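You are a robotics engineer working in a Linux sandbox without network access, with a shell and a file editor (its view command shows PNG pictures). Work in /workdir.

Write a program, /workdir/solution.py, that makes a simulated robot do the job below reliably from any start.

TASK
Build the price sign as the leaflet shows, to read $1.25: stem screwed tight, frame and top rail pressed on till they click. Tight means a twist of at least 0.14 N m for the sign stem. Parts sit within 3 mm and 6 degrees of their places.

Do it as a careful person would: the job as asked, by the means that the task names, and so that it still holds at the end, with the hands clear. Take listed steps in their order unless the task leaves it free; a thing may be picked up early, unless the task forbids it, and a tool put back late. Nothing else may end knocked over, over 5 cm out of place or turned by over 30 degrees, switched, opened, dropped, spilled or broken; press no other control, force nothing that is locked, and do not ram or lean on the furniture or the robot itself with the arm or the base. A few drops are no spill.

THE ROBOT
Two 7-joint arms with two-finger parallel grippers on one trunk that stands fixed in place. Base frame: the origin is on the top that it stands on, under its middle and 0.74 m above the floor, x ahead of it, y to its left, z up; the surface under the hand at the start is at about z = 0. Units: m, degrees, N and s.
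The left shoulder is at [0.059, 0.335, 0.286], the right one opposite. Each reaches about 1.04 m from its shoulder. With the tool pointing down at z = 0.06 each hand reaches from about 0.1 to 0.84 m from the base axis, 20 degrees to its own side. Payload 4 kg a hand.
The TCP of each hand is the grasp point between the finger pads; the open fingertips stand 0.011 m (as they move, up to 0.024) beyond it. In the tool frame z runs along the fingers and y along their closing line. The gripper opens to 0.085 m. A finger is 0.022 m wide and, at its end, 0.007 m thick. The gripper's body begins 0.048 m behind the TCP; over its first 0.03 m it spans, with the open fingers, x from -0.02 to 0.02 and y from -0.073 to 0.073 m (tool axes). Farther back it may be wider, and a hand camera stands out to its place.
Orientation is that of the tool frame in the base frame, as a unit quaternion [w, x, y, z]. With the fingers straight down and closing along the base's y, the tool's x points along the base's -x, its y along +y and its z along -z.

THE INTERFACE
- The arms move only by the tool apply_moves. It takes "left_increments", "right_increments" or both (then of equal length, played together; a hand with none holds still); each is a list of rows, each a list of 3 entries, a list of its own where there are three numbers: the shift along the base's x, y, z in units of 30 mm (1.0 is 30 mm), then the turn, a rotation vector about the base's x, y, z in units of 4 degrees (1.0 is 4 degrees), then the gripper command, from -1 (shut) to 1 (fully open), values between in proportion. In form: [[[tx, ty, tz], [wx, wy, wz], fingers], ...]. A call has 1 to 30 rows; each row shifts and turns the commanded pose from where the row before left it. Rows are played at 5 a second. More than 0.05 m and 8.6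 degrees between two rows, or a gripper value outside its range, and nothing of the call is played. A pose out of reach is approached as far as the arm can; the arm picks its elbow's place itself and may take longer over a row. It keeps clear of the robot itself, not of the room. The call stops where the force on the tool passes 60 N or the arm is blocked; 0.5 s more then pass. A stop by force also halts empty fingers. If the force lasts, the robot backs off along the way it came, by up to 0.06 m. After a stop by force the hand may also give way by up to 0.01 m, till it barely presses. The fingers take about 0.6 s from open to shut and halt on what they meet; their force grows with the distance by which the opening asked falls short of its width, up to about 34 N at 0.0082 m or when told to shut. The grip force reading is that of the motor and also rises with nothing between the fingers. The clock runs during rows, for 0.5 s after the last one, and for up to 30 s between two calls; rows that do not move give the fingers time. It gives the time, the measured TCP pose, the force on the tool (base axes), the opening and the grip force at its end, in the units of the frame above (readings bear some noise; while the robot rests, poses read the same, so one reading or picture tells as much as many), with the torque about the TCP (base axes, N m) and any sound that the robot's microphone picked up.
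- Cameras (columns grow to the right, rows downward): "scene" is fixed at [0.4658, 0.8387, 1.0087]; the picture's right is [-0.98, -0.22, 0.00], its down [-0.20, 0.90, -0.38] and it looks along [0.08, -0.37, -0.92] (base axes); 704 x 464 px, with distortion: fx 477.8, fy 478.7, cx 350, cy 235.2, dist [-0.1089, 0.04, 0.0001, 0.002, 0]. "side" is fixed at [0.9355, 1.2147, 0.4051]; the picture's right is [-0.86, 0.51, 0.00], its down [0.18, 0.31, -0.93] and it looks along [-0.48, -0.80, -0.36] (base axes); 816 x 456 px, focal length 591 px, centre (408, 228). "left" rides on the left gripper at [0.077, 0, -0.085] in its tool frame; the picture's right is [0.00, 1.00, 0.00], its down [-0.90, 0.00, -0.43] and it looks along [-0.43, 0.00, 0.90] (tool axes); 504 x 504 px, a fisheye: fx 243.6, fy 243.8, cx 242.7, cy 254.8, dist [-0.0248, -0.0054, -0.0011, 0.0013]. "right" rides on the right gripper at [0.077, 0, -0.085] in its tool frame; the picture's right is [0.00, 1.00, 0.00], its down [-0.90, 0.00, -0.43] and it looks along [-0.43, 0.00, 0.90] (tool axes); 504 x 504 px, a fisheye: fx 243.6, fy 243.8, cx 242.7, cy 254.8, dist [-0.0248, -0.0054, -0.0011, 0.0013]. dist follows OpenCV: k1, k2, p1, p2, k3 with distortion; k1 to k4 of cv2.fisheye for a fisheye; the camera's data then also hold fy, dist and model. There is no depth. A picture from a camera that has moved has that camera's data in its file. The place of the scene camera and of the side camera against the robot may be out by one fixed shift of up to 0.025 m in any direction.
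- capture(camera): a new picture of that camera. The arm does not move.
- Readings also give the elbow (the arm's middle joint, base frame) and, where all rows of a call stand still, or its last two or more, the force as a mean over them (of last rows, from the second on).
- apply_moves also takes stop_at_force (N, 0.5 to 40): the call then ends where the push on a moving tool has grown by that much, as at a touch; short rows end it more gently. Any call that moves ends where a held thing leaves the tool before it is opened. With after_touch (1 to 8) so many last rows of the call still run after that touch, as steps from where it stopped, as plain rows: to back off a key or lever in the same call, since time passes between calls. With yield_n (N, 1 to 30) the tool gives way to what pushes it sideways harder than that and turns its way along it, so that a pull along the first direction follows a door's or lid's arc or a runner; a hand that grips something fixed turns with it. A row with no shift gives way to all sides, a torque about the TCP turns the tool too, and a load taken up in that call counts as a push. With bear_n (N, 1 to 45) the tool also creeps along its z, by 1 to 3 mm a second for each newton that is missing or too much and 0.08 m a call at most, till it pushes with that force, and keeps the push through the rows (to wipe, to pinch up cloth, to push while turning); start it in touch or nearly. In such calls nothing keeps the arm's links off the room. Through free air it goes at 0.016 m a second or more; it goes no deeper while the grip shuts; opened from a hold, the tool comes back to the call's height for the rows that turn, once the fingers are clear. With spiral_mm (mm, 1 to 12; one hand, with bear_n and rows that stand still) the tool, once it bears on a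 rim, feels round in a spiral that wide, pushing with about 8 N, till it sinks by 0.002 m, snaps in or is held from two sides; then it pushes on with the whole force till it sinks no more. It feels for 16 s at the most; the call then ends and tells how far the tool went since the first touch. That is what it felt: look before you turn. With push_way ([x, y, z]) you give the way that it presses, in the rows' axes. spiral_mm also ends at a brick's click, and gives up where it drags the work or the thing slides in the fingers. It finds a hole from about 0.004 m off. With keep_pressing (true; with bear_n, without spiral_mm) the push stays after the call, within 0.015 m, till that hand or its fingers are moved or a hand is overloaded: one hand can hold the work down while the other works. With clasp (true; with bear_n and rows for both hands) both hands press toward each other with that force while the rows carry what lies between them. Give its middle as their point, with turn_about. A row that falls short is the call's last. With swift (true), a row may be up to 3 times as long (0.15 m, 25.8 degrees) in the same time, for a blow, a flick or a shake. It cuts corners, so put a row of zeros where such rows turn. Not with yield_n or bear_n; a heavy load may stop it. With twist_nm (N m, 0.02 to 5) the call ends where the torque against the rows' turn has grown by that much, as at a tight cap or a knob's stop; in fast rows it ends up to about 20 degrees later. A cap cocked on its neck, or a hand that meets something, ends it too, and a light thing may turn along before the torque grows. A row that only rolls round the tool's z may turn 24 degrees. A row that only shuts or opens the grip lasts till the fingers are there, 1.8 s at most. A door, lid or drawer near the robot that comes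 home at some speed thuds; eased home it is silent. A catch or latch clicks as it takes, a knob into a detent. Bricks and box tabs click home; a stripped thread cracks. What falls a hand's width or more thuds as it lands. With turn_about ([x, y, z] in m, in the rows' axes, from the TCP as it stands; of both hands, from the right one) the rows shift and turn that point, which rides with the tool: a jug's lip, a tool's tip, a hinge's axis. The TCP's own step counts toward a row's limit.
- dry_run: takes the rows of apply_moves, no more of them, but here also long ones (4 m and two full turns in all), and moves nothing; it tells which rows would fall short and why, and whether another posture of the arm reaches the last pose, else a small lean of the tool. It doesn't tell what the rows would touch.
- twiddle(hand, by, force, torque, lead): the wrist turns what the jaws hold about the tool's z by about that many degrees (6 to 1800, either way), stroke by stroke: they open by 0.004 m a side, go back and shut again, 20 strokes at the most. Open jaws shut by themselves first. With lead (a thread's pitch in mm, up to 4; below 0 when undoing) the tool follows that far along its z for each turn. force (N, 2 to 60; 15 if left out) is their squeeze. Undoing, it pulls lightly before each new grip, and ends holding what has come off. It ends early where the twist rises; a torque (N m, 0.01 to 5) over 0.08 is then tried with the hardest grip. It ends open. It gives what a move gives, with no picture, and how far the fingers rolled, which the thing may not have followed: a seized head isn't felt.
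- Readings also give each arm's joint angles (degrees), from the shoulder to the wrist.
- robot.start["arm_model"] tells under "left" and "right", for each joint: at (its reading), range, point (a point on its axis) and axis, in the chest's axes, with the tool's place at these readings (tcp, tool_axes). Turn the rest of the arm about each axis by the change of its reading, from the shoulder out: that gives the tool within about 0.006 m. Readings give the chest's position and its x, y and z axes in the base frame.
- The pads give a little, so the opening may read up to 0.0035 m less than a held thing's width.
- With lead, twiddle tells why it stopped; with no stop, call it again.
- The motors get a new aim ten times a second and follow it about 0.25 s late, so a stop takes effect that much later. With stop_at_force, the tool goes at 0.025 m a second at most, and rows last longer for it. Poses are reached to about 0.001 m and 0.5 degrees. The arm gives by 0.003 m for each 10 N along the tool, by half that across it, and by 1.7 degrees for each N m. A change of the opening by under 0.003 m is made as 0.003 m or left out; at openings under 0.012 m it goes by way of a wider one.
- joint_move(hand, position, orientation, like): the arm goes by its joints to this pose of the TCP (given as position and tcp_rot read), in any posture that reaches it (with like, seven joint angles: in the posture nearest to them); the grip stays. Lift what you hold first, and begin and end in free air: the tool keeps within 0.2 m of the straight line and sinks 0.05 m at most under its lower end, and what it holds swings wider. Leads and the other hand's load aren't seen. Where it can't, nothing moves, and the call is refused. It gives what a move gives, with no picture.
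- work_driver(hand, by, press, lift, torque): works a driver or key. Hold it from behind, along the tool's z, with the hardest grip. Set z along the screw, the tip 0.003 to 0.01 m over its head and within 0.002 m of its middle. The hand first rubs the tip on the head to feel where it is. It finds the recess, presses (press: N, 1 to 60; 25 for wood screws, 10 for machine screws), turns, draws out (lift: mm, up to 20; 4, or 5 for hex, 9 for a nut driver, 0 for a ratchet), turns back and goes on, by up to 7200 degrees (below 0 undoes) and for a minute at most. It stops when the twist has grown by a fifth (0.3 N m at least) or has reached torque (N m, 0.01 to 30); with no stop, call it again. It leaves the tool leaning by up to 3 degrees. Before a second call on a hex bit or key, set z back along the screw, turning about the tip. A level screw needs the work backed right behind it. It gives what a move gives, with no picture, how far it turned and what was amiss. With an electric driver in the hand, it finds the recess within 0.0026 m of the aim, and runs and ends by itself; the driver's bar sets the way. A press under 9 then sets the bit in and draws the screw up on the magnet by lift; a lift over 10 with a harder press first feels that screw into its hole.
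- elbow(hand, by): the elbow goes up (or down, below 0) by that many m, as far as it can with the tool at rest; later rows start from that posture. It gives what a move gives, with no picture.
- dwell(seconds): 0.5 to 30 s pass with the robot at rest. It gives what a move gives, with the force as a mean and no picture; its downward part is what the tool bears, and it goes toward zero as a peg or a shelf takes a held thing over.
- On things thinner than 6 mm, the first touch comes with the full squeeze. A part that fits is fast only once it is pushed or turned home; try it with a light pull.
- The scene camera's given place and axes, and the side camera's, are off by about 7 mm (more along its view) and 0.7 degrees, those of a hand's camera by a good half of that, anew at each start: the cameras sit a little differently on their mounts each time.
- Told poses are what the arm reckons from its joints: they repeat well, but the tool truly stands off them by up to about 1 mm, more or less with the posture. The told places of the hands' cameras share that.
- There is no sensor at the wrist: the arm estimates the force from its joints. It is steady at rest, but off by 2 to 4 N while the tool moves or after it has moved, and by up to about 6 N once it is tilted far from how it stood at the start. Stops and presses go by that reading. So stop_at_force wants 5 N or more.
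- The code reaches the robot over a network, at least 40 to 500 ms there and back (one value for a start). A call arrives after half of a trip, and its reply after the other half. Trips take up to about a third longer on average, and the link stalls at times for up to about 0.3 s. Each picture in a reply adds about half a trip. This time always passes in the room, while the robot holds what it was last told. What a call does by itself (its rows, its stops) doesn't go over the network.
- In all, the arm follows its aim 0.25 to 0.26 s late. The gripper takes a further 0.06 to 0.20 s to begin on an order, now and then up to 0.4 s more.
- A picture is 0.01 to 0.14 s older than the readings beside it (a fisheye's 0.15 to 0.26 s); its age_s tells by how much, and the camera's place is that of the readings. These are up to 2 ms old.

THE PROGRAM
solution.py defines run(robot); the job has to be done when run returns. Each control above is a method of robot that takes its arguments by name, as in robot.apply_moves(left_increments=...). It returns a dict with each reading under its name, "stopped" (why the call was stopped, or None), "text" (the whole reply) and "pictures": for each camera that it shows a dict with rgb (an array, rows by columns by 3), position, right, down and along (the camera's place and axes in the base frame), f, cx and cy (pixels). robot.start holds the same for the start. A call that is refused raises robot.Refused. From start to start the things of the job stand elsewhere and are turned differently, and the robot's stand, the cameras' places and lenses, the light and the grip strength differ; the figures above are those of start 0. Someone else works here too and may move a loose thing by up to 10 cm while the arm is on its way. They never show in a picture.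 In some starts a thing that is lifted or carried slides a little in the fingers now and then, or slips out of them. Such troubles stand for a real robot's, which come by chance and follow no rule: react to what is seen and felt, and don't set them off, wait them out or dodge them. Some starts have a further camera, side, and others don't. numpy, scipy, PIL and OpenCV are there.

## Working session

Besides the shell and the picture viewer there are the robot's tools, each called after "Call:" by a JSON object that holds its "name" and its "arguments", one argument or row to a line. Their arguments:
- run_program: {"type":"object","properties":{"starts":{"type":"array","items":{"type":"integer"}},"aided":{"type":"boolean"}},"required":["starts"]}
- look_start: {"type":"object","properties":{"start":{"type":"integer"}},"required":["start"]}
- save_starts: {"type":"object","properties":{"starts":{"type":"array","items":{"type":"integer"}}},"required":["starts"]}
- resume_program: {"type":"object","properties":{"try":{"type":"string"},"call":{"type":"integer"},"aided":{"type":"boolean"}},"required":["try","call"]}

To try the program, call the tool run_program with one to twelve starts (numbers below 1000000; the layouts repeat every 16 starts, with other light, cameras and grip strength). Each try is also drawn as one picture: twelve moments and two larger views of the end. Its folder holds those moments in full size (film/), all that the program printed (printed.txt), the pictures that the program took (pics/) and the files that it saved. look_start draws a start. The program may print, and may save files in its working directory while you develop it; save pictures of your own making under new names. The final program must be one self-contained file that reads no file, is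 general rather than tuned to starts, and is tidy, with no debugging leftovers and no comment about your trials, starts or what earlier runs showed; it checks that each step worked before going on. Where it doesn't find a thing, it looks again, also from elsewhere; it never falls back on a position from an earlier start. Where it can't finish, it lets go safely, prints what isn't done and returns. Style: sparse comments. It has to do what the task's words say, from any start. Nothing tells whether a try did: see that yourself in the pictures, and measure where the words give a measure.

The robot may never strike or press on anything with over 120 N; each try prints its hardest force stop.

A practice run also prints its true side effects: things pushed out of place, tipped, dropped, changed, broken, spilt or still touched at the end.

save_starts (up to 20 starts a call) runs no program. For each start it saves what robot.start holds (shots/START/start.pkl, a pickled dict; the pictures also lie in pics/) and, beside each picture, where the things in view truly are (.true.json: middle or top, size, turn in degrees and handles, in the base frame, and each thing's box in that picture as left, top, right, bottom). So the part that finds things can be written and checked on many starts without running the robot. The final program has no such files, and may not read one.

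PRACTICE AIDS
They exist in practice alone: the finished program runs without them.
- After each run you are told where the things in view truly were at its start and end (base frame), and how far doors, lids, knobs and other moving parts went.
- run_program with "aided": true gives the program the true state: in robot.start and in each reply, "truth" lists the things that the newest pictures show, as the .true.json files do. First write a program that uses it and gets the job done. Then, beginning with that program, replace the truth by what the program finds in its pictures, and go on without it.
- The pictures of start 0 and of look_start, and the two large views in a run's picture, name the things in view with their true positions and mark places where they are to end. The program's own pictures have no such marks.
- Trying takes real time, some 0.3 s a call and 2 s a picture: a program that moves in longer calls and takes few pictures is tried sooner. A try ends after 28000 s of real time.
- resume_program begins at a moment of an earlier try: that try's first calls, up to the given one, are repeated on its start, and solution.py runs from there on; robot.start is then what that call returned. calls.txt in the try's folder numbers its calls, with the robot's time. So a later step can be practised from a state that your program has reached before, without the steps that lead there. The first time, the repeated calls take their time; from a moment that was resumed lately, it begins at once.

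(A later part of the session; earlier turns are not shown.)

```bash
cd /workdir && cat src/h_job.py
```

```text
# ---------------------------------------------------------------- the job

TIGHT = 0.2
RAIL_RESTING = shift(z=1.5 * MM) @ RAIL_HOME
STEM_HOMES = [(turn(z=a) @ STEM_ON_STUD, 0) for a in range(0, 360, 15)]
RAIL_HOMES = [(RAIL_RESTING @ turn(z=a), 0) for a in (0, 180)]
FLASH_HOMES = [(FLASH_HOME @ turn(z=a), 0) for a in (0, 180)]
STEM_TURNING = [g for a in range(0, 180, 15) for g in grips(0, 24, 45, direction(a), -UP, (0, 0, 24))]
FRAME_PRESSING = FRAME_KIND.usual[:6]
RAIL_PRESSING = grips(0, 0, 0, Y, -UP, (0, 0, 22), (0, 10, -10))


class Assembly(Handler):
    """The leaflet's steps. Each goes on from wherever an earlier attempt at it left off."""

    def find_parts(self):
        if not self.surveys:
            place_camera_by_fingers([View(self.robot.start["pictures"]["right"], self.right.width, self.right.mount)])
            self.park()
            self.survey()
        missing = [t.name for t in self.things if t.lost and t.root is t and t is not self.leaflet]
        if missing:
            raise Trouble(f"not found: {', '.join(missing)}")

    def examine(self, thing, within):
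        """Looks at the sign, twice if in doubt, and makes sure that a part sits where it is thought to."""
        front = heading(-(self.frame.T if self.frame.root is self.foot else FACING)[:3, 1])
        for station in (front, 28), (front + 30, 18):
            views = self.look_at(thing, station, distance=0.2)
            self.follow(self.foot, views)
            home = thing.T
            matched = self.adjust(thing, views, (2, 0, 4, 0, 2, 0))
            (off, turned), thing.T = gap(home, thing.T), home
            if thing.shape is TILE or thing is self.rail:
                self.read(thing, views)
            upright, thing.T = thing.T[2, 2] > 0 and (thing is self.rail or gap(home, thing.T)[1] < 90), home
            if matched > 0.3 and off < within and turned < 4 and upright:
                return
        thing.lose()
        raise Trouble(f"the {thing.name} does not sit as it should")

    def fit_stem(self):
        hand, stem = self.left, self.stem
        self.install(stem, self.foot, STEM_HOMES, rim=32 * MM, enough=3 * MM, spiral=4)
        self.examine(stem, 8 * MM)
        self.come_to(stem, self.best(stem, STEM_TURNING))
        level = hand.aim
        for _ in range(6):
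            reply = hand.call("twiddle", hand=hand.name, by=720, force=15, torque=TIGHT, lead=1.25)
            note("twiddle", stem, reply["stopped"], reply.get("fingers rolled"))  #DEV
            if "twist" in (reply["stopped"] or "") and abs(reply.get("fingers rolled", 0)) < 30:
                break
        hand.opening = hand.width
        hand.call("elbow", hand=hand.name, by=0.3)
        hand.line(moved(level, -UP * 0.008))
        hand.fingers(0)
        hand.tare = hand.reading("force")[2]
        twist = hand.press(10, [hand.aim @ turn(z=2 * max(k, 0)) for k in range(-2, 11)])["left_moment"][2]
        hand.fingers(0.045)
        twist -= hand.reading("moment")[2]
        note("twist", stem, twist)  #DEV
        hand.line(moved(hand.aim, UP * HOVER))
        if twist < TIGHT:
            raise Trouble("the stem is not tight")
        stem.T = moved(stem.T, UP * (STEM_HOME - stem.T)[2, 3])

    def frame_homes(self):
        """The frame's homes, facing about the bench's front, with a cost for the room they leave the later steps."""
        frame, rail = self.frame, Body(RAIL, self.frame.T)
        tiles = [next(t for t in self.tiles if t.label == label) for label in PRICE]
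        before, homes = {thing: thing.T for thing in [frame, *tiles]}, []
        for yaw in (0, 15, -15, 30, -30):
            frame.T = pose(self.foot.T[:3, 3]) @ FACING @ turn(z=yaw) @ FRAME_HOME
            rail.T = frame.T @ RAIL_HOME
            level = [cost for g, cost in self.setting_grips(self.rail, frame, RAIL_HOMES).items() if abs(g.T[2, 2]) < 0.5]
            costs = [min(level, default=np.inf), self.direct_grip(self.flash, rail, FLASH_HOMES)[0]]
            for tile, home in zip(tiles, TILE_HOMES):
                costs.append(self.direct_grip(tile, frame, [(home, 0)])[0])
                tile.T = frame.T @ home
            note("yaw", frame, yaw, *map(float, costs))  #DEV
            homes.append((inv(self.foot.T) @ frame.T, np.minimum(costs, 9).sum() + abs(yaw) / 20))
            for thing, T in before.items():
                thing.T = T
            if max(costs) < 3:
                break
        return homes

    def fit_frame(self):
        hand, frame = self.left, self.frame
        if frame.seat is not self.foot:
            self.install(frame, self.foot, self.frame_homes(), rim=92.3 * MM, enough=9 * MM, spiral=4)
        grip = self.best(frame, FRAME_PRESSING)
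        self.come_to(frame, grip)
        hand.grip = grip
        hand.fingers(0)
        self.click(28, 42)
        frame.T = self.foot.T @ turn(z=heading((inv(self.foot.T) @ frame.T)[:3, 0])) @ FRAME_HOME
        self.release(hand)
        self.confirm(frame, grip)

    def best(self, thing, grips):
        grip = self.picking(thing, grips)[1]
        if grip is None:
            raise Trouble(f"the {thing.name} can't be got at on the sign")
        return grip

    def click(self, *forces):
        """Presses down, harder each time, till a click is heard."""
        for force in forces:
            self.left.press(force)
            note("press", self.frame, self.clicked, self.left.T[2, 3] / MM)  #DEV
            if self.clicked:
                return

    def confirm(self, thing, grip):
        """Makes sure that a pressed part has clicked and sits level; one that hasn't clicked is to be put on anew."""
        if not self.clicked:
            thing.missed.append(grip)
            thing.lose()
            raise Trouble(f"the {thing.name} did not click")
        self.examine(thing, 2 * MM)

    def read_tiles(self):
        block = self.numeral_block
        for turned in (0, 180):
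            views = self.look_at(block, (heading(-block.T[:3, 1]) + turned, 52), distance=0.26)
            self.follow(block, views)
            for tile in self.tiles:
                if not tile.label:
                    self.read(tile, views)
            labels = [t.label for t in self.tiles]
            if all(labels.count(label) == 1 for label in PRICE):
                return
            for tile in self.tiles:
                if labels.count(tile.label) > 1:
                    tile.label = None
        raise Trouble("the tiles of the price can't be told from the others")

    def fit_tile(self, label):
        tile, home = next(t for t in self.tiles if t.label == label), TILE_HOMES[PRICE.index(label)]
        homes = [(home, 0), (shift(z=28 * MM) @ home, 3)]  # from a grip that doesn't fit in, it slides the last bit
        self.install(tile, self.frame, homes, rim=74 * MM, enough=10 * MM, post=int(home[0, 3] / 0.06))
        tile.set_in(self.frame, home)
        self.examine(tile, 3 * MM)

    def fit_rail(self):
        hand, rail = self.left, self.rail
        self.install(rail, self.frame, RAIL_HOMES, rim=108 * MM, enough=4 * MM)
        self.examine(rail, 6 * MM)
        grip = self.best(rail, RAIL_PRESSING)
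        hand.fingers(0)
        hand.travel(moved(rail.T @ grip.T, UP * 0.045))
        self.follow(self.foot, [hand.look()])
        hand.line(moved(rail.T @ grip.T, UP * 0.008))
        hand.feel(moved(rail.T @ grip.T, -UP * 0.006))
        note("touch", rail, *difference(rail.T @ grip.T, hand.T))  #DEV
        self.click(20, 30, 42)
        hand.line(moved(hand.aim, UP * 0.04))
        rail.T = moved(rail.T, UP * (self.frame.T @ RAIL_HOME - rail.T)[2, 3])
        self.confirm(rail, grip)

    def fit_flash(self):
        self.install(self.flash, self.rail, FLASH_HOMES, rim=22 * MM, enough=6.5 * MM, spiral=3)
        self.examine(self.flash, 3 * MM)

    def attempt(self, step, *arguments):
        for tries in range(16):
            try:
                if tries:
                    self.recover(look=tries % 2 == 0)
                step(*arguments)
                return True
            except Trouble as trouble:
                print(f"Trouble: {trouble}")
                note("TROUBLE", self.foot, trouble)  #DEV
        return False

    def build(self):
        """Goes through the steps. Returns those that are not done."""
        steps = {"find the parts": (self.find_parts,), "read the tiles": (self.read_tiles,),
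                 "screw the stem on": (self.fit_stem,), "press the frame on": (self.fit_frame,),
                 **{f"put tile {label} in": (self.fit_tile, label) for label in PRICE},
                 "press the rail on": (self.fit_rail,), "put the flash in": (self.fit_flash,)}
        for name in list(steps):
            if not self.attempt(*steps[name]):
                break
            del steps[name]
        return list(steps)


def run(robot):
    job = Assembly(robot)
    undone = job.build()
    for hand in job.hands:
        try:
            if hand.load:
                job.put_down(hand)
            hand.travel(hand.waiting)
        except Trouble as trouble:
            print(f"Trouble: {trouble}")
    print("Not done: " + "; ".join(undone) if undone else "The sign is built.")
```

```bash
cd /workdir && grep -n "tile 5\|TROUBLE" runs/037_start733/notes.txt | head -100; echo; grep -n "tile 5\|TROUBLE" runs/037_start717/notes.txt | head -60; grep -h "twist stem" runs/03[3-7]*/notes.txt | tr '\n' ' '
```

```text
76:#72 TROUBLE foot: the stem is not tight
82:#87 TROUBLE foot: the stem is not tight
88:#112 TROUBLE foot: the stem is not tight
180:#277 adjust tile 5: 0.83 -0.02 0.03 -0.00 -0.17 -0.00 -0.00
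181:#277 read tile 5: 5 0.94 0.24 0.00
183:#283 grip tile 5: 4.00 0.24 0.90 0.59 -0.16 0.05 0.12
184:#283 lift tile 5: 0.00 0.00 65.00
186:#291 hold tile 5: 1.00 -1.27 -0.13 -0.73 -0.15 0.89 0.07 | 0.48 0.50 0.41 | 0.35 1.34 -0.34 -0.10 -0.09 0.01
187:#291 hold tile 5: 0.96 -1.26 -0.12 -0.81 -0.15 0.89 0.06 | 0.47 0.50 0.41 | 0.33 1.37 -0.43 -0.11 -0.09 0.01
188:#291 held tile 5: 
190:#295 hold tile 5: 0.97 0.30 0.49 -0.29 -0.00 -0.42 0.05 | 0.46 0.56 0.56 | 0.36 1.37 -0.51 -0.09 -0.04 -0.02
191:#295 hold tile 5: 0.92 0.30 0.49 -0.30 0.00 -0.41 0.05 | 0.46 0.56 0.56 | 0.36 1.37 -0.51 -0.10 -0.04 -0.02
192:#295 held tile 5: 
193:#297 aim tile 5: 0.52 -0.34 0.22 -0.20 0.24 0.14
194:#298 felt tile 5: 0.19 -0.05 0.41 0.22 0.07 0.09
197:#307 adjust tile 5: 0.12 -0.59 -0.00 0.50 -0.00 0.04 -0.00
198:#307 read tile 5: 5 0.91 0.01 0.00
200:#309 adjust tile 5: 0.29 -0.87 0.00 0.98 0.00 0.56 0.00
201:#309 read tile 5: 5 0.93 0.00 0.00
202:#309 TROUBLE foot: the tile 5 does not sit as it should
203:#319 candidate tile 5: True 0.00 0.00
204:#319 candidate tile 5: True 0.00 0.00
205:#319 candidate tile 5: True 0.35 0.90
206:#319 candidate tile 5: True 0.35 0.90
207:#319 candidate tile 5: True 0.44 0.79
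208:#319 candidate tile 5: True 0.44 0.79
209:#319 candidate tile 5: True 0.44 0.72
210:#319 candidate tile 5: True 0.44 0.72
211:#319 candidate tile 5: True 0.39 0.42
212:#319 candidate tile 5: True 0.38 0.42
213:#319 candidate tile 5: True 0.42 0.56
214:#319 candidate tile 5: True 0.38 0.56
215:#319 candidate tile 5: True 0.37 0.35
216:#319 candidate tile 5: True 0.37 0.35
217:#319 located tile 5: 1.19
218:#329 candidate tile 5: True 0.69 0.93
219:#329 candidate tile 5: True 0.69 0.94
220:#329 candidate tile 5: True 0.70 0.92
221:#329 candidate tile 5: True 0.70 0.92
222:#329 candidate tile 5: True 0.68 0.75
223:#329 candidate tile 5: True 0.67 0.75
224:#329 candidate tile 5: True 0.65 0.53
225:#329 candidate tile 5: True 0.65 0.53
226:#329 candidate tile 5: True 0.54 0.23
227:#329 candidate tile 5: True 0.54 0.23
228:#329 candidate tile 5: True 0.64 0.50
229:#329 candidate tile 5: True 0.64 0.51
230:#329 located tile 5: 1.57
231:#329 read tile 5: 5 0.94 0.15 0.00
233:#331 adjust tile 5: 0.18 -0.60 -0.00 0.45 0.00 -0.16 -0.00
234:#331 read tile 5: 5 0.91 0.02 0.00
236:#333 adjust tile 5: 0.30 -0.81 0.00 0.99 0.00 0.61 0.00
237:#333 read tile 5: 5 0.94 0.01 0.00
238:#333 TROUBLE foot: the tile 5 does not sit as it should
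240:#346 candidate tile 5: True -0.00 0.00
241:#346 candidate tile 5: True 0.00 0.00
242:#346 candidate tile 5: True 0.37 0.89
243:#346 candidate tile 5: True 0.38 0.89
244:#346 candidate tile 5: True 0.51 0.92
245:#346 candidate tile 5: True 0.51 0.92
246:#346 candidate tile 5: True 0.50 0.87
247:#346 candidate tile 5: True 0.50 0.87
248:#346 candidate tile 5: True 0.48 0.34
249:#346 candidate tile 5: True 0.48 0.34
250:#346 candidate tile 5: True 0.46 0.87
251:#346 candidate tile 5: True 0.46 0.87
252:#346 candidate tile 5: True 0.46 0.54
253:#346 candidate tile 5: True 0.46 0.54
254:#346 located tile 5: 1.37
255:#356 candidate tile 5: True 0.64 0.93
256:#356 candidate tile 5: True 0.63 0.93
257:#356 candidate tile 5: True 0.71 0.92
258:#356 candidate tile 5: True 0.71 0.92
259:#356 candidate tile 5: True 0.63 0.93
260:#356 candidate tile 5: True 0.63 0.93
261:#356 candidate tile 5: True 0.64 0.90
262:#356 candidate tile 5: True 0.61 0.90
263:#356 candidate tile 5: True 0.59 0.34
264:#356 candidate tile 5: True 0.59 0.34
265:#356 candidate tile 5: True 0.52 0.32
266:#356 candidate tile 5: True 0.54 0.32
267:#356 located tile 5: 1.51
268:#356 read tile 5: 5 0.95 0.14 0.00
270:#358 adjust tile 5: 0.20 1.13 0.00 0.38 0.00 0.12 0.00
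271:#358 read tile 5: 5 0.91 0.03 0.00
273:#360 adjust tile 5: 0.18 -0.77 -0.00 0.67 -0.00 0.33 -0.00
274:#360 read tile 5: 5 0.93 0.01 0.00
275:#360 TROUBLE foot: the tile 5 does not sit as it should
276:#370 candidate tile 5: True 0.00 0.00
277:#370 candidate tile 5: True 0.00 0.00
278:#370 candidate tile 5: True 0.41 0.86
279:#370 candidate tile 5: True 0.41 0.86
280:#370 candidate tile 5: True 0.52 0.88
281:#370 candidate tile 5: True 0.52 0.88
282:#370 candidate tile 5: True 0.49 0.64
283:#370 candidate tile 5: True 0.49 0.64
284:#370 candidate tile 5: True 0.47 0.26
285:#370 candidate tile 5: True 0.47 0.25
286:#370 candidate tile 5: True 0.48 0.66
287:#370 candidate tile 5: True 0.47 0.69

162:#223 adjust tile 5: 0.88 0.02 -0.01 0.00 -0.03 0.00 -0.02
163:#223 read tile 5: 5 0.95 0.24 0.00
165:#229 grip tile 5: 4.00 -0.94 -0.24 0.17 -0.02 0.15 -0.08
166:#229 lift tile 5: 0.00 0.00 65.00
168:#237 hold tile 5: 0.99 -1.12 0.34 -1.01 0.03 0.63 0.16 | 0.52 0.55 0.45 | 0.77 1.98 0.90 -0.01 0.04 -0.03
169:#237 hold tile 5: 0.94 -1.12 0.35 -1.14 0.03 0.65 0.14 | 0.51 0.55 0.45 | 0.70 2.02 0.81 -0.01 0.05 -0.02
170:#237 held tile 5: 
172:#241 hold tile 5: 0.97 0.12 0.34 -1.10 -0.05 -0.59 0.07 | 0.48 0.60 0.55 | 0.68 2.35 0.51 0.02 0.08 -0.05
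173:#241 hold tile 5: 0.92 0.12 0.34 -1.10 -0.05 -0.59 0.07 | 0.48 0.60 0.55 | 0.68 2.35 0.50 0.02 0.08 -0.05
174:#241 held tile 5: 
175:#243 aim tile 5: 0.39 -0.77 0.00 -0.15 0.16 -0.06
176:#244 felt tile 5: 0.53 -0.11 0.37 -0.11 -0.10 0.05
179:#253 adjust tile 5: 0.11 -0.65 -0.00 -0.33 -0.00 -0.18 0.00
180:#253 read tile 5: 5 0.95 0.11 0.00
182:#255 adjust tile 5: 0.26 -0.75 0.00 0.32 0.00 -0.07 -0.00
183:#255 read tile 5: 5 0.92 0.06 0.00
184:#255 TROUBLE foot: the tile 5 does not sit as it should
185:#265 candidate tile 5: True -0.00 0.00
186:#265 candidate tile 5: True 0.00 0.00
187:#265 candidate tile 5: True 0.27 0.77
188:#265 candidate tile 5: True 0.26 0.77
189:#265 candidate tile 5: True 0.49 0.72
190:#265 candidate tile 5: True 0.49 0.72
191:#265 candidate tile 5: True 0.44 0.66
192:#265 candidate tile 5: True 0.44 0.65
193:#265 candidate tile 5: True 0.44 0.58
194:#265 candidate tile 5: True 0.44 0.58
195:#265 candidate tile 5: True 0.43 0.64
196:#265 candidate tile 5: True 0.43 0.64
197:#265 candidate tile 5: True 0.43 0.75
198:#265 candidate tile 5: True 0.43 0.75
199:#265 located tile 5: 1.12
200:#274 candidate tile 5: True 0.66 0.88
201:#274 candidate tile 5: True 0.66 0.87
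202:#274 candidate tile 5: True 0.71 0.88
203:#274 candidate tile 5: True 0.71 0.88
204:#274 candidate tile 5: True 0.68 0.69
205:#274 candidate tile 5: True 0.65 0.69
206:#274 candidate tile 5: True 0.60 0.43
207:#274 candidate tile 5: True 0.60 0.44
208:#274 candidate tile 5: True 0.64 0.83
209:#274 candidate tile 5: True 0.68 0.83
210:#274 candidate tile 5: True 0.57 0.41
211:#274 candidate tile 5: True 0.57 0.42
212:#274 located tile 5: 1.47
213:#274 read tile 5: 5 0.91 0.11 0.00
214:#277 follow tile 5: 1.00 -0.29 0.03 -0.14 -0.33 -0.12 -1.37
215:#280 grip tile 5: 4.00 -0.88 0.65 -0.63 0.05 0.04 0.11
216:#280 lift tile 5: 0.00 0.00 65.00
218:#288 hold tile 5: 0.93 -1.78 0.32 0.23 0.11 -1.84 0.11 | 0.47 0.50 0.42 | 0.68 1.83 0.65 -0.00 0.07 -0.14
219:#288 hold tile 5: 0.89 -1.87 0.32 0.23 0.12 -1.80 0.09 | 0.46 0.50 0.42 | 0.65 1.89 0.69 0.01 0.08 -0.14
220:#288 held tile 5: 
222:#292 hold tile 5: 0.86 1.33 0.40 -0.58 0.06 -1.30 0.05 | 0.46 0.60 0.57 | 0.62 1.95 0.45 0.02 0.08 -0.09
223:#292 hold tile 5: 0.81 1.39 0.39 -0.59 0.06 -1.34 0.05 | 0.46 0.60 0.57 | 0.64 1.91 0.41 0.02 0.08 -0.09
224:#292 held tile 5: 
225:#294 aim tile 5: 0.78 -0.15 0.12 -0.26 0.05 0.14
226:#295 felt tile 5: 0.29 0.36 0.72 0.31 -0.06 0.13
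229:#304 adjust tile 5: 0.59 0.08 0.00 -0.78 -0.00 0.12 -0.00
230:#304 read tile 5: 5 0.90 0.04 0.00
#74 twist stem: 0.63 #71 twist stem: 0.28 #95 twist stem: 0.51 #74 twist stem: 0.20 #89 twist stem: 0.30 #73 twist stem: 0.11 #88 twist stem: 0.49 #75 twist stem: 0.29 #73 twist stem: 0.15 #89 twist stem: 0.35 #73 twist stem: 0.36 #74 twist stem: 0.25 #72 twist stem: 0.20 #87 twist stem: 0.34 #72 twist stem: 0.32 #72 twist stem: 0.24 #71 twist stem: 0.00 #86 twist stem: 0.15 #111 twist stem: 0.14 #126 twist stem: 0.39 #69 twist stem: 0.27 
```

```bash
cd /workdir && cat src/g_handling.py
```

```text
# ---------------------------------------------------------------- handling parts

LETTING_GO = 0.009
SPOTS = apply(BENCH, [(x, y, 0) for x in np.arange(-0.33, 0.2, 0.04) for y in np.arange(-0.17, 0.06, 0.04)])
MISSES = np.array([(0, 0, 0), (0, 1.3, 0), (1.5, 0, 0), (-1.5, 0, 0), (0, -1.3, 0)]) * MM
MEETINGS = np.array(list(itertools.product((0.36, 0.44, 0.52), (0.14, 0.26, 0.38), (0.2, 0.28))))


def cheapest(options, rough, extra):
    """The least cost and its option; the slow `extra` is worked out only while it can matter."""
    best, least = None, np.inf
    for k in np.argsort(rough)[:800]:
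        if rough[k] + 0.1 >= least:
            break
        cost = rough[k] + extra(options[k])
        if cost < least:
            best, least = options[k], cost
    return least, best


def scattered(shape, attitudes, places, along=(1, 1, 1)):
    """Every attitude with the shape's middle at every place."""
    centres = attitudes[:, :3, :3] @ shape.centre + attitudes[:, :3, 3]
    return moved(attitudes, (places[:, None] - centres) * along).reshape(-1, 4, 4)


@functools.lru_cache(None)
def midair(shape):
    return scattered(shape, pose(R=Rotation.random(900, random_state=0).as_matrix()), MEETINGS)


@functools.lru_cache(500)
def offering(hand, shape, grip):
    """For each pose of a part in midair: the hand's strain with that grip on it, and how far the tool points left."""
    T = midair(shape) @ grip.T
    return hand.reach(T).astype(np.float32), T[:, 1, 2].astype(np.float32)


@functools.lru_cache(None)
def apart(a, b):
    """Whether two hands can have these grips on one thing at a time."""
    return angle(a.T[:3, 2], b.T[:3, 2]) > 65 and all(
        gripper(a.T @ shift(z=-i), a.opening).clearance(gripper(b.T @ shift(z=-j), b.opening), 0.005) > 0.0025
        for i, j in ((0, 0), (0.025, 0), (0, 0.025)))


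@functools.lru_cache(None)
def takes(shape, grip):
    """Whether the open fingers get into that grip without touching the part, and both pads then bear on it."""
    body, spots = Body(shape, np.eye(4)), np.mgrid[-10.5:11, 1:2, -25.5:0].reshape(3, -1).T
    pads = [apply(grip.T, spots * (MM, s * (grip.width / 2 - 1.5 * MM), MM) + UP * fingertip(grip.width)) for s in (-1, 1)]
    return (Body(swept_gripper(round(grip.opening, 3), HOVER), grip.T).clearance(body) > 0.5 * MM
            and all((np.min([s.distance(pad) for s in shape.solids], axis=0) < 0).sum() > 3 for pad in pads))


class Handler(Cell):
    """Picks parts up, changes the grip on them and sets them in."""

    def crowding(self, T, opening, thing):
        """A cost for the want of room on the way to T along the fingers."""
        cost, body = 0.0, Body(swept_gripper(round(opening, 3), HOVER), T)
        for obstacle in [*SURROUNDINGS, *self.standing([thing])]:
            room = body.clearance(obstacle, 0.012)
            if room < -0.2 * MM:
                return np.inf
            cost += 0.6 * (1 - room / 0.012) ** 3
        return cost

    def picking(self, thing, grips, further=lambda grip: 0):
        """The cost of the best of these grips on a thing where it is, with any further cost, and that grip."""
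        def extra(grip):
            cost = self.crowding(thing.T @ grip.T, grip.opening, thing)
            return cost + further(grip) if cost < np.inf and (grip.cost < 3 or takes(thing.shape, grip)) else np.inf

        costs = [g.cost + sum(g.width == m.width and angle(g.T[:3, 2], m.T[:3, 2]) < 35 for m in thing.missed) for g in grips]
        return cheapest(grips, self.left.reach(thing.T @ np.array([g.T for g in grips])) + costs, extra)

    def placing(self, thing, grip, seat, homes):
        """The cost of setting a thing at the best of its homes on the seat with that grip, and that home."""
        if abs(apply(grip.T, UP * fingertip(grip.width))[0]) > 0.03:
            return np.inf, None
        places, costs = zip(*homes)
        return cheapest(places, self.left.reach(seat.T @ np.array(places) @ grip.T) + costs,
                        lambda home: self.crowding(seat.T @ home @ grip.T, grip.width + LETTING_GO, thing))

    def direct_grip(self, thing, seat, homes):
        """The cost of the best grip that both takes the thing from where it is and sets it in, and that grip."""
        grips = thing.kind.grips if thing.seat else [g for g in thing.kind.usual if g.cost < 1 or not thing.askew]
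        return self.picking(thing, grips, lambda grip: self.placing(thing, grip, seat, homes)[0])

    def laying(self, thing, grip, onward=()):
        """The cost of laying a thing on the best free spot, where one of the onward grips can take it, and its pose."""
        def above_bench(rest, g):
            return gripper(rest @ g.T, g.opening).heights[0] > -1.5 * MM

        def extra(T):
            if min(Body(thing.shape, T).clearance(o) for o in self.standing([thing])) < 0.02 \
                    or apply(inv(BENCH) @ T, thing.shape.corners)[:, 1].max() > 0.1:
                return np.inf
            return sum(self.crowding(moved(T, UP * 1.5 * MM) @ g.T, g.opening, thing) for g in [grip, *again[:1]])

        found = [(np.inf, None)]
        for rest in thing.kind.rests:
            again = sorted((g for g in onward if above_bench(rest, g)), key=onward.get) if onward else []
            if above_bench(rest, grip) and (again or not onward):
                poses = scattered(thing.shape, pose(R=rot(np.arange(0, 360, 15)[:, None] * UP)) @ rest, SPOTS, (1, 1, 0))
                rough = sum(self.left.reach(poses @ g.T) for g in [grip, *again[:1]])
                found.append(cheapest(poses, rough + np.linalg.norm(poses[:, :3, 3] - thing.T[:3, 3], axis=1), extra))
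        return min(found, key=lambda f: f[0])

    def meeting_strain(self, thing, left, right):
        (a, a_leftward), (b, b_leftward) = offering(self.left, thing.shape, left), offering(self.right, thing.shape, right)
        return np.where(a_leftward < b_leftward - 0.8, a + b, np.inf)

    def meeting(self, thing, left, right):
        """The cost of the best pose of a thing in the air for both hands to have these grips on it, and that pose."""
        return cheapest(midair(thing.shape), self.meeting_strain(thing, left, right) if apart(left, right) else [],
                        lambda T: np.inf if any(self.crowding(moved(T, -UP * 0.03) @ g.T, OPEN, thing) for g in (left, right)) else 0)

    def relay(self, thing, first, onward):
        """The right hand's best grip to take a thing from the left hand's and give it back for an onward one, or None."""
        ways = [(g, last) for g in thing.kind.usual if apart(first, g) for last in onward]
        strains = [sum(self.meeting_strain(thing, left, g).min() for left in (first, last)) for g, last in ways]

        def extra(k):
            g, last = ways[k]
            return self.meeting(thing, last, g)[0] + self.meeting(thing, first, g)[0] - strains[k] if apart(last, g) else np.inf

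        k = cheapest(range(len(ways)), [g.cost + onward[last] + s for (g, last), s in zip(ways, strains)], extra)[1]
        return None if k is None else ways[k][0]

    def shut_on(self, hand, thing, grip):
        """Shuts the fingers on a thing, which they turn and shift till it lies flat between them."""
        hand.fingers(0)
        note("grip", thing, hand.width / MM, *difference(thing.T @ grip.T, hand.T))  #DEV
        if not max(0.4 * grip.width, grip.width - 4.5 * MM) < hand.width < grip.width + 2.5 * MM:
            hand.fingers(grip.opening)
            hand.line(hand.aim @ shift(z=-HOVER))
            raise Trouble(f"the fingers missed the {thing.name}")
        hand.load, hand.grip, hand.sure = thing, grip, grip.cost < 1 or not thing.askew
        hand.hold = inv(nudged(grip.T, difference(thing.T @ grip.T, hand.T) * (1, 0, 1, 0, 1, 0)))

    def come_to(self, thing, grip):
        """Brings the open fingers round a thing, with a last look at it on the way."""
        hand = self.left
        hand.fingers(grip.opening)
        hand.travel(thing.T @ grip.T @ shift(z=-HOVER))
        self.follow(thing.root, [hand.look()])
        hand.line(thing.T @ grip.T @ shift(z=0.01 - HOVER))
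        # the fingers sink as they close, and must not land on top of a flat thing
        deeper = 0.6 * (fingertip(grip.width) - fingertip(grip.opening)) * (thing.heights[1] < 6 * MM)
        goal = thing.T @ grip.T @ shift(z=0.5 * MM + deeper)
        if all(hand.feel(goal, 10) > 3 * MM + deeper for _ in range(2)):
            hand.line(hand.aim @ shift(z=-0.05))
            raise Trouble(f"something is in the way of the fingers at the {thing.name}")

    def pick(self, thing, grip):
        """Grips a thing and lifts it: straight up, or else sideways out from under what overhangs it."""
        hand = self.left
        thing.missed += [grip] * (not thing.seat)
        self.come_to(thing, grip)
        thing.haunts = [thing.T]
        self.shut_on(hand, thing, grip)
        thing.seat, thing.askew, thing.missed, thing.refusals, self.clicked = None, False, [], 0, False
        start, obstacles = hand.aim, self.obstacles(hand)

        def room(by):
            return np.array([min(body.clearance(o) for body in hand.bodies(moved(start, by))) for o in obstacles])

        def scraping(way):
            steps = [*np.linspace(0 * UP, way[0], 3)[1:], *np.linspace(way[0], way[1], 6)[1:]]
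            headroom = min(room(way[1] + UP * h).min() for h in (0, 0.04, 0.08))
            return sum(300 * np.maximum(0, least - room(by)).sum() for by in steps) + 40 * max(0, 0.015 - headroom)

        least = np.minimum(room(0 * UP), 0.004) - 0.001
        ways = [(UP * 0.02, UP * 0.065)] + [(UP * h, UP * h + 0.08 * aside) for h in (0.02, 0.007) for aside in
                                            [-start[:3, 2]] + [direction(a, 15) for a in range(0, 360, 30)]]
        rough = [0.6 * (k > 0) + np.minimum(hand.strain(moved(start, way[1])) / 5, 5) for k, way in enumerate(ways)]
        way = cheapest(ways, rough, scraping)[1]
        note("lift", thing, *way[1] / MM)  #DEV
        hand.line(moved(start, way[0]), 0.004)
        hand.line(moved(start, way[1]))

    def drag(self, thing):
        """Draws a thing that can't be gripped to a freer spot, with the fingertips on top of it."""
        hand, others, centre = self.left, self.standing([thing]), thing.centre

        def tightness(way):
            passing = min(Body(thing.shape, moved(thing.T, k * way + UP * MM)).clearance(o)
                          for k in (0.15, 0.3, 0.5, 0.75, 1) for o in others)
            room = min(o.distance(centre + way + UP * np.c_[[0, 0.05, 0.1]], 0.1) for o in others)
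            return 300 * max(0, -passing) + 40 * (0.1 - room) + 100 * max(0, apply(inv(BENCH), centre + way)[1] - 0.07)

        ways = [d * direction(a) for a in range(0, 360, 15) for d in (0.03, 0.055, 0.08)]
        ways = sorted(((tightness(way), way) for way in ways), key=lambda w: w[0])[:12]
        rays = unit([(x, y, -0.5) for x in (0, -0.011, 0.011) for y in (0, -0.011, 0.011)])
        spots = [centre + UP * 0.5 + ray * far for ray, far in zip(rays, thing.entry(centre + UP * 0.5, rays)) if far < 1]
        leans = [(0, 0), (25, 0), (0, 25), (0, -25), (0, 45), (0, -45), (0, 60), (0, -60), (40, 0)]
        options = [(pose(spot, axes(-UP, direction(a)) @ rot([x, y, 0]))
                    @ shift(-0.011 * np.sign(-y), -0.008 * np.sign(x), -fingertip(0)),
                    np.hypot(x, y) / 60 + 30 * np.linalg.norm((spot - centre)[:2]))
                   for spot in spots for a in range(0, 360, 30) for x, y in leans]

        def drawing(T):
            if self.crowding(T, 0, thing) == np.inf:
                return np.inf, None
            return cheapest([way for _, way in ways], [cost + hand.reach(moved(T, way)) for cost, way in ways],
                            lambda way: sum(self.crowding(moved(T, k * way), 0, thing) for k in (0.25, 0.5, 0.75, 1)) / 2)

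        T = cheapest([T for T, _ in options], [cost + hand.reach(T) + ways[0][0] for T, cost in options],
                     lambda T: drawing(T)[0] - ways[0][0])[1]
        if T is None:
            raise Trouble(f"the {thing.name} can't be got at where it is")
        way = drawing(T)[1]
        note("drag", thing, *way / MM, *T[:3, 2])  #DEV
        hand.fingers(0)
        hand.travel(T @ shift(z=-HOVER))
        hand.line(moved(T, UP * 0.006))
        hand.feel(moved(T, -UP * 0.006), 6)
        hand.press(7, between(hand.aim, moved(hand.aim, way), 0.005))
        hand.line(moved(hand.aim, UP * 0.006))
        hand.line(hand.aim @ shift(z=-HOVER))
        thing.T, thing.fallen = moved(thing.T, way), True

    def lay(self, T):
        """Lays the left hand's load on the bench."""
        hand, thing = self.left, self.left.load
        hand.travel(moved(T, UP * 0.05) @ inv(hand.hold))
        hand.feel(moved(T, -UP * 2 * MM) @ inv(hand.hold))
        self.release(hand)
        thing.T = T

    def meet(self, thing, guest, grip):
        """Brings the other hand before the held thing, ready for that grip, and returns its view of it."""
        host = self.other(guest)
        T = self.meeting(thing, *[grip if hand is guest else host.grip for hand in self.hands])[1]
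        if T is None:
            raise Trouble(f"the hands can't meet at the {thing.name}")
        guest.fingers(grip.opening)
        if np.linalg.norm(guest.aim[:3, 3] - host.aim[:3, 3]) < 0.2:
            guest.travel(guest.waiting)
        host.travel(T @ host.grip.T)
        guest.travel(T @ grip.T @ shift(z=-HOVER))
        view = guest.look()
        free = Free([thing], (2, 0.5, 3, 0.3, 3, 0.3), host.T @ shift(z=0.012))
        matched = share(fit([thing], [view], [free], (), (12, 8, 5, 3, 2))[thing])
        note("meet", thing, matched, *free.value)  #DEV
        if matched < 0.4:
            free.set(0)
        return view

    def show(self, thing):
        """Shows the faces of the held thing to the right hand's camera till it is read."""
        hand = self.left
        facing = [Grip(pose(thing.shape.centre + s * Y * 0.1, axes(-s * Y, x)) @ turn(y=25) @ shift(-0.04), 0, OPEN, 0)
                  for s in (1, -1) for x in (X, -X, UP, -UP)]
        for side in sorted((facing[:4], facing[4:]), key=lambda side: side[0].T[:3, 2] @ hand.grip.T[:3, 2]):
            grip = cheapest(side, np.zeros(4), lambda g: self.meeting(thing, hand.grip, g)[0])[1]
            view, before = self.meet(thing, self.right, grip) if grip else hand.look(), thing.T
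            self.read(thing, [view])
            change = inv(before) @ thing.T
            hand.hold, hand.grip = hand.hold @ change, hand.grip.at(inv(change) @ hand.grip.T)
            if thing.way_known:
                return
        self.put_down(hand)

    def hand_over(self, thing, taker, grip):
        giver = self.other(taker)
        self.meet(thing, taker, grip)
        goal = thing.T @ grip.T
        taker.line(goal @ shift(z=0.02 - HOVER))
        if taker.feel(goal, 10) > 3 * MM:
            taker.line(taker.aim @ shift(z=-0.05))
            raise Trouble(f"the {taker.name} hand can't get at the {thing.name}")
        self.shut_on(taker, thing, grip)
        giver.load = None
        giver.fingers(giver.grip.opening)
        giver.line(giver.aim @ shift(z=-HOVER))

    def take(self, thing, seat, homes, may_lay):
        """Picks a thing up; where no grip from there will set it in, it is first brought somewhere handier."""
        grip = thing.way_known and self.direct_grip(thing, seat, homes)[1]
        if grip:
            return self.pick(thing, grip)
        onward, grips, options = self.setting_grips(thing, seat, homes), list(thing.kind.grips), []
        while len(options) < 8 and (grip := self.picking(thing, grips)[1]):
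            options.append(grip)
            grips.remove(grip)
        for grip in options if may_lay and thing.way_known and onward else ():
            T = self.laying(thing, grip, onward)[1]
            if T is not None:
                self.pick(thing, grip)
                return self.lay(T)
        for grip in options:
            if self.relay(thing, grip, onward):
                return self.pick(thing, grip)
        if options:
            self.pick(thing, options[0])
        elif thing.seat:
            raise Trouble(f"the {thing.name} can't be gripped where it is")
        else:
            self.drag(thing)

    def setting_grips(self, thing, seat, homes):
        return {g: cost for g in thing.kind.usual if (cost := g.cost + self.placing(thing, g, seat, homes)[0]) < np.inf}

    def settle(self, thing, seat, homes):
        """Whether a thing has come to rest in one of its homes, as a fallen one may."""
        for home, _ in homes:
            x, y, z, *tilt, yaw = difference(seat.T @ home, thing.T)
            if thing.way_known and not thing.missed and np.hypot(x, y) < 3 and -7 < z < 3 and np.hypot(*tilt) < 6 and abs(yaw) < 8:
                thing.set_in(seat, home @ turn(z=yaw))
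        return thing.seat is seat

    def install(self, thing, seat, homes, **lowering):
        """Brings a thing from wherever it is to one of its homes on the seat, by as many changes of grip as it takes."""
        for turns in range(12):
            if thing.seat is seat:
                return
            if not self.holder(thing):
                self.inspect(thing)
                if not self.settle(thing, seat, homes):
                    self.take(thing, seat, homes, turns < 2)
            elif self.right.load:
                onward = self.setting_grips(thing, seat, homes)
                grip = cheapest(list(onward), list(onward.values()), lambda g: self.meeting(thing, g, self.right.grip)[0])[1]
                if grip:
                    self.hand_over(thing, self.left, grip)
                else:
                    self.put_down(self.right)
            elif not thing.way_known:
                self.show(thing)
            elif self.left.sure and (home := self.placing(thing, self.left.grip, seat, homes)[1]) is not None:
                self.park()
                self.lower(seat, home, **lowering)
            elif thing.refusals < 2 and (grip := self.relay(thing, self.left.grip, self.setting_grips(thing, seat, homes))):
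                self.hand_over(thing, self.right, grip)
            else:
                self.put_down(self.left)
        raise Trouble(f"no grip on the {thing.name} will set it in")

    def park(self):
        if gap(self.right.aim, self.right.waiting)[0] > 0.01 and not self.right.load:
            self.right.travel(self.right.waiting)
            if not 25 < self.right.reading("joint angles")[2] < 60:  # from there the elbow would drift to a side
                self.right.unwind()

    def lower(self, seat, home, rim, enough, spiral=None, post=0):
        """Lowers the load, which meets the seat at the height `rim`, till it is within `enough` of its home, and lets go.

        With a post on one side along the seat's x, the load keeps clear of its top and then slides down along it.
        """
        hand, thing, entry, toward = self.left, self.left.load, rim - home[2, 3], post * MM * X

        def over(height, aside=0):
            return seat.T @ pose(UP * height + aside) @ home @ inv(hand.hold)

        def height():
            return (inv(seat.T) @ thing.T - home)[2, 3]

        def sight():
            side, own = self.right.look() if witness else self.watch_load(), hand.look()
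            self.follow(seat.root, [own], side and self.right)
            self.check_hold(own, side, seat)
            return side and self.right

        if seat.lost:
            raise Trouble(f"the {seat.name} is not to be seen")
        thing.haunts[1:], top = [seat.T @ home], max(t.heights[1] for t in self.group(seat.root))
        clear, witness = max(top + 0.008 - Body(thing.shape, seat.T @ home).heights[0], entry + 0.025), None
        hand.travel(over(clear + 0.018, -4 * toward))
        for miss in MISSES[:3 if spiral else None]:
            witness = sight()
            slid, turned = gap(inv(hand.hold), hand.grip.T)
            if slid > 5 * MM or turned > 5:
                hand.grip = hand.grip.at(inv(hand.hold))
                return
            hand.line(over(clear, -4 * toward))
            if hand.feel(over(entry + 0.015, -4 * toward)) < 3 * MM:
                witness = sight()
                hand.line(over(entry + 0.009, miss), gain=0.7)
                hand.line(over(entry + 0.004, miss + toward), gain=0.7)
                note("aim", thing, *difference(seat.T @ shift(z=entry + 0.004) @ home, thing.T))  #DEV
                hand.feel(over(-2 * MM, miss / 2), 6, over(max(entry - 0.006, 0), miss + toward))
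                note("felt", thing, *difference(seat.T @ home, thing.T))  #DEV
                if height() > enough and spiral:
                    hand.press(8, spiral_mm=spiral)
                    note("spiralled", thing, *difference(seat.T @ home, thing.T))  #DEV
                if height() < enough:
                    self.follow(seat.root, [hand.look()], witness)
                    thing.set_in(seat, home)
                    self.release(hand)
                    return self.park()
            hand.line(moved(hand.aim, UP * (clear - height())), 0.006)
        hand.sure, thing.refusals = False, thing.refusals + 1
        raise Trouble(f"the {thing.name} does not go in")

    def release(self, hand):
        hand.load = None
        hand.fingers(hand.grip.width + LETTING_GO)
        hand.line(hand.aim @ shift(z=-0.03), 0.008)
        hand.line(hand.aim @ shift(z=-0.03))

    def put_down(self, hand):
        """Gets rid of the load on a free spot, as gently as the grip allows."""
        thing = hand.load
        T = self.laying(thing, hand.grip)[1] if hand is self.left else None
        if T is not None:
            return self.lay(T)
        attitudes = pose(R=rot(np.arange(0, 360, 15)[:, None] * UP)) @ thing.T
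        poses = scattered(thing.shape, attitudes, SPOTS + UP * 0.1) @ inv(hand.hold)
        T = cheapest(poses, hand.reach(poses), lambda T: 100 * (0.03 - min(
            body.clearance(o) for body in hand.bodies(moved(T, -UP * hand.lowest(T))) for o in self.standing())))[1]
        if T is not None:
            hand.travel(T)
        hand.feel(moved(hand.aim, -UP * hand.lowest(hand.aim)))
        self.release(hand)
        thing.fallen = thing.askew = True

    def recover(self, look):
        """Draws the hands back and, if need be, finds out afresh where everything is."""
        for hand in self.hands:
            hand.unload()
            if hand.clearance(hand.aim) < 0.005 and hand.load:
                hand.feel(moved(hand.aim, UP * 0.06), 15)
            elif hand.clearance(hand.aim) < 0.005:
                hand.fingers(max(hand.opening, hand.width + LETTING_GO * (hand.width > 0.002)))
                hand.feel(hand.aim @ shift(z=-0.04), 15)
        self.park()
        if any(thing.lost for thing in self.things[1:]) or (look and not any(hand.load for hand in self.hands)):
            self.survey()
```

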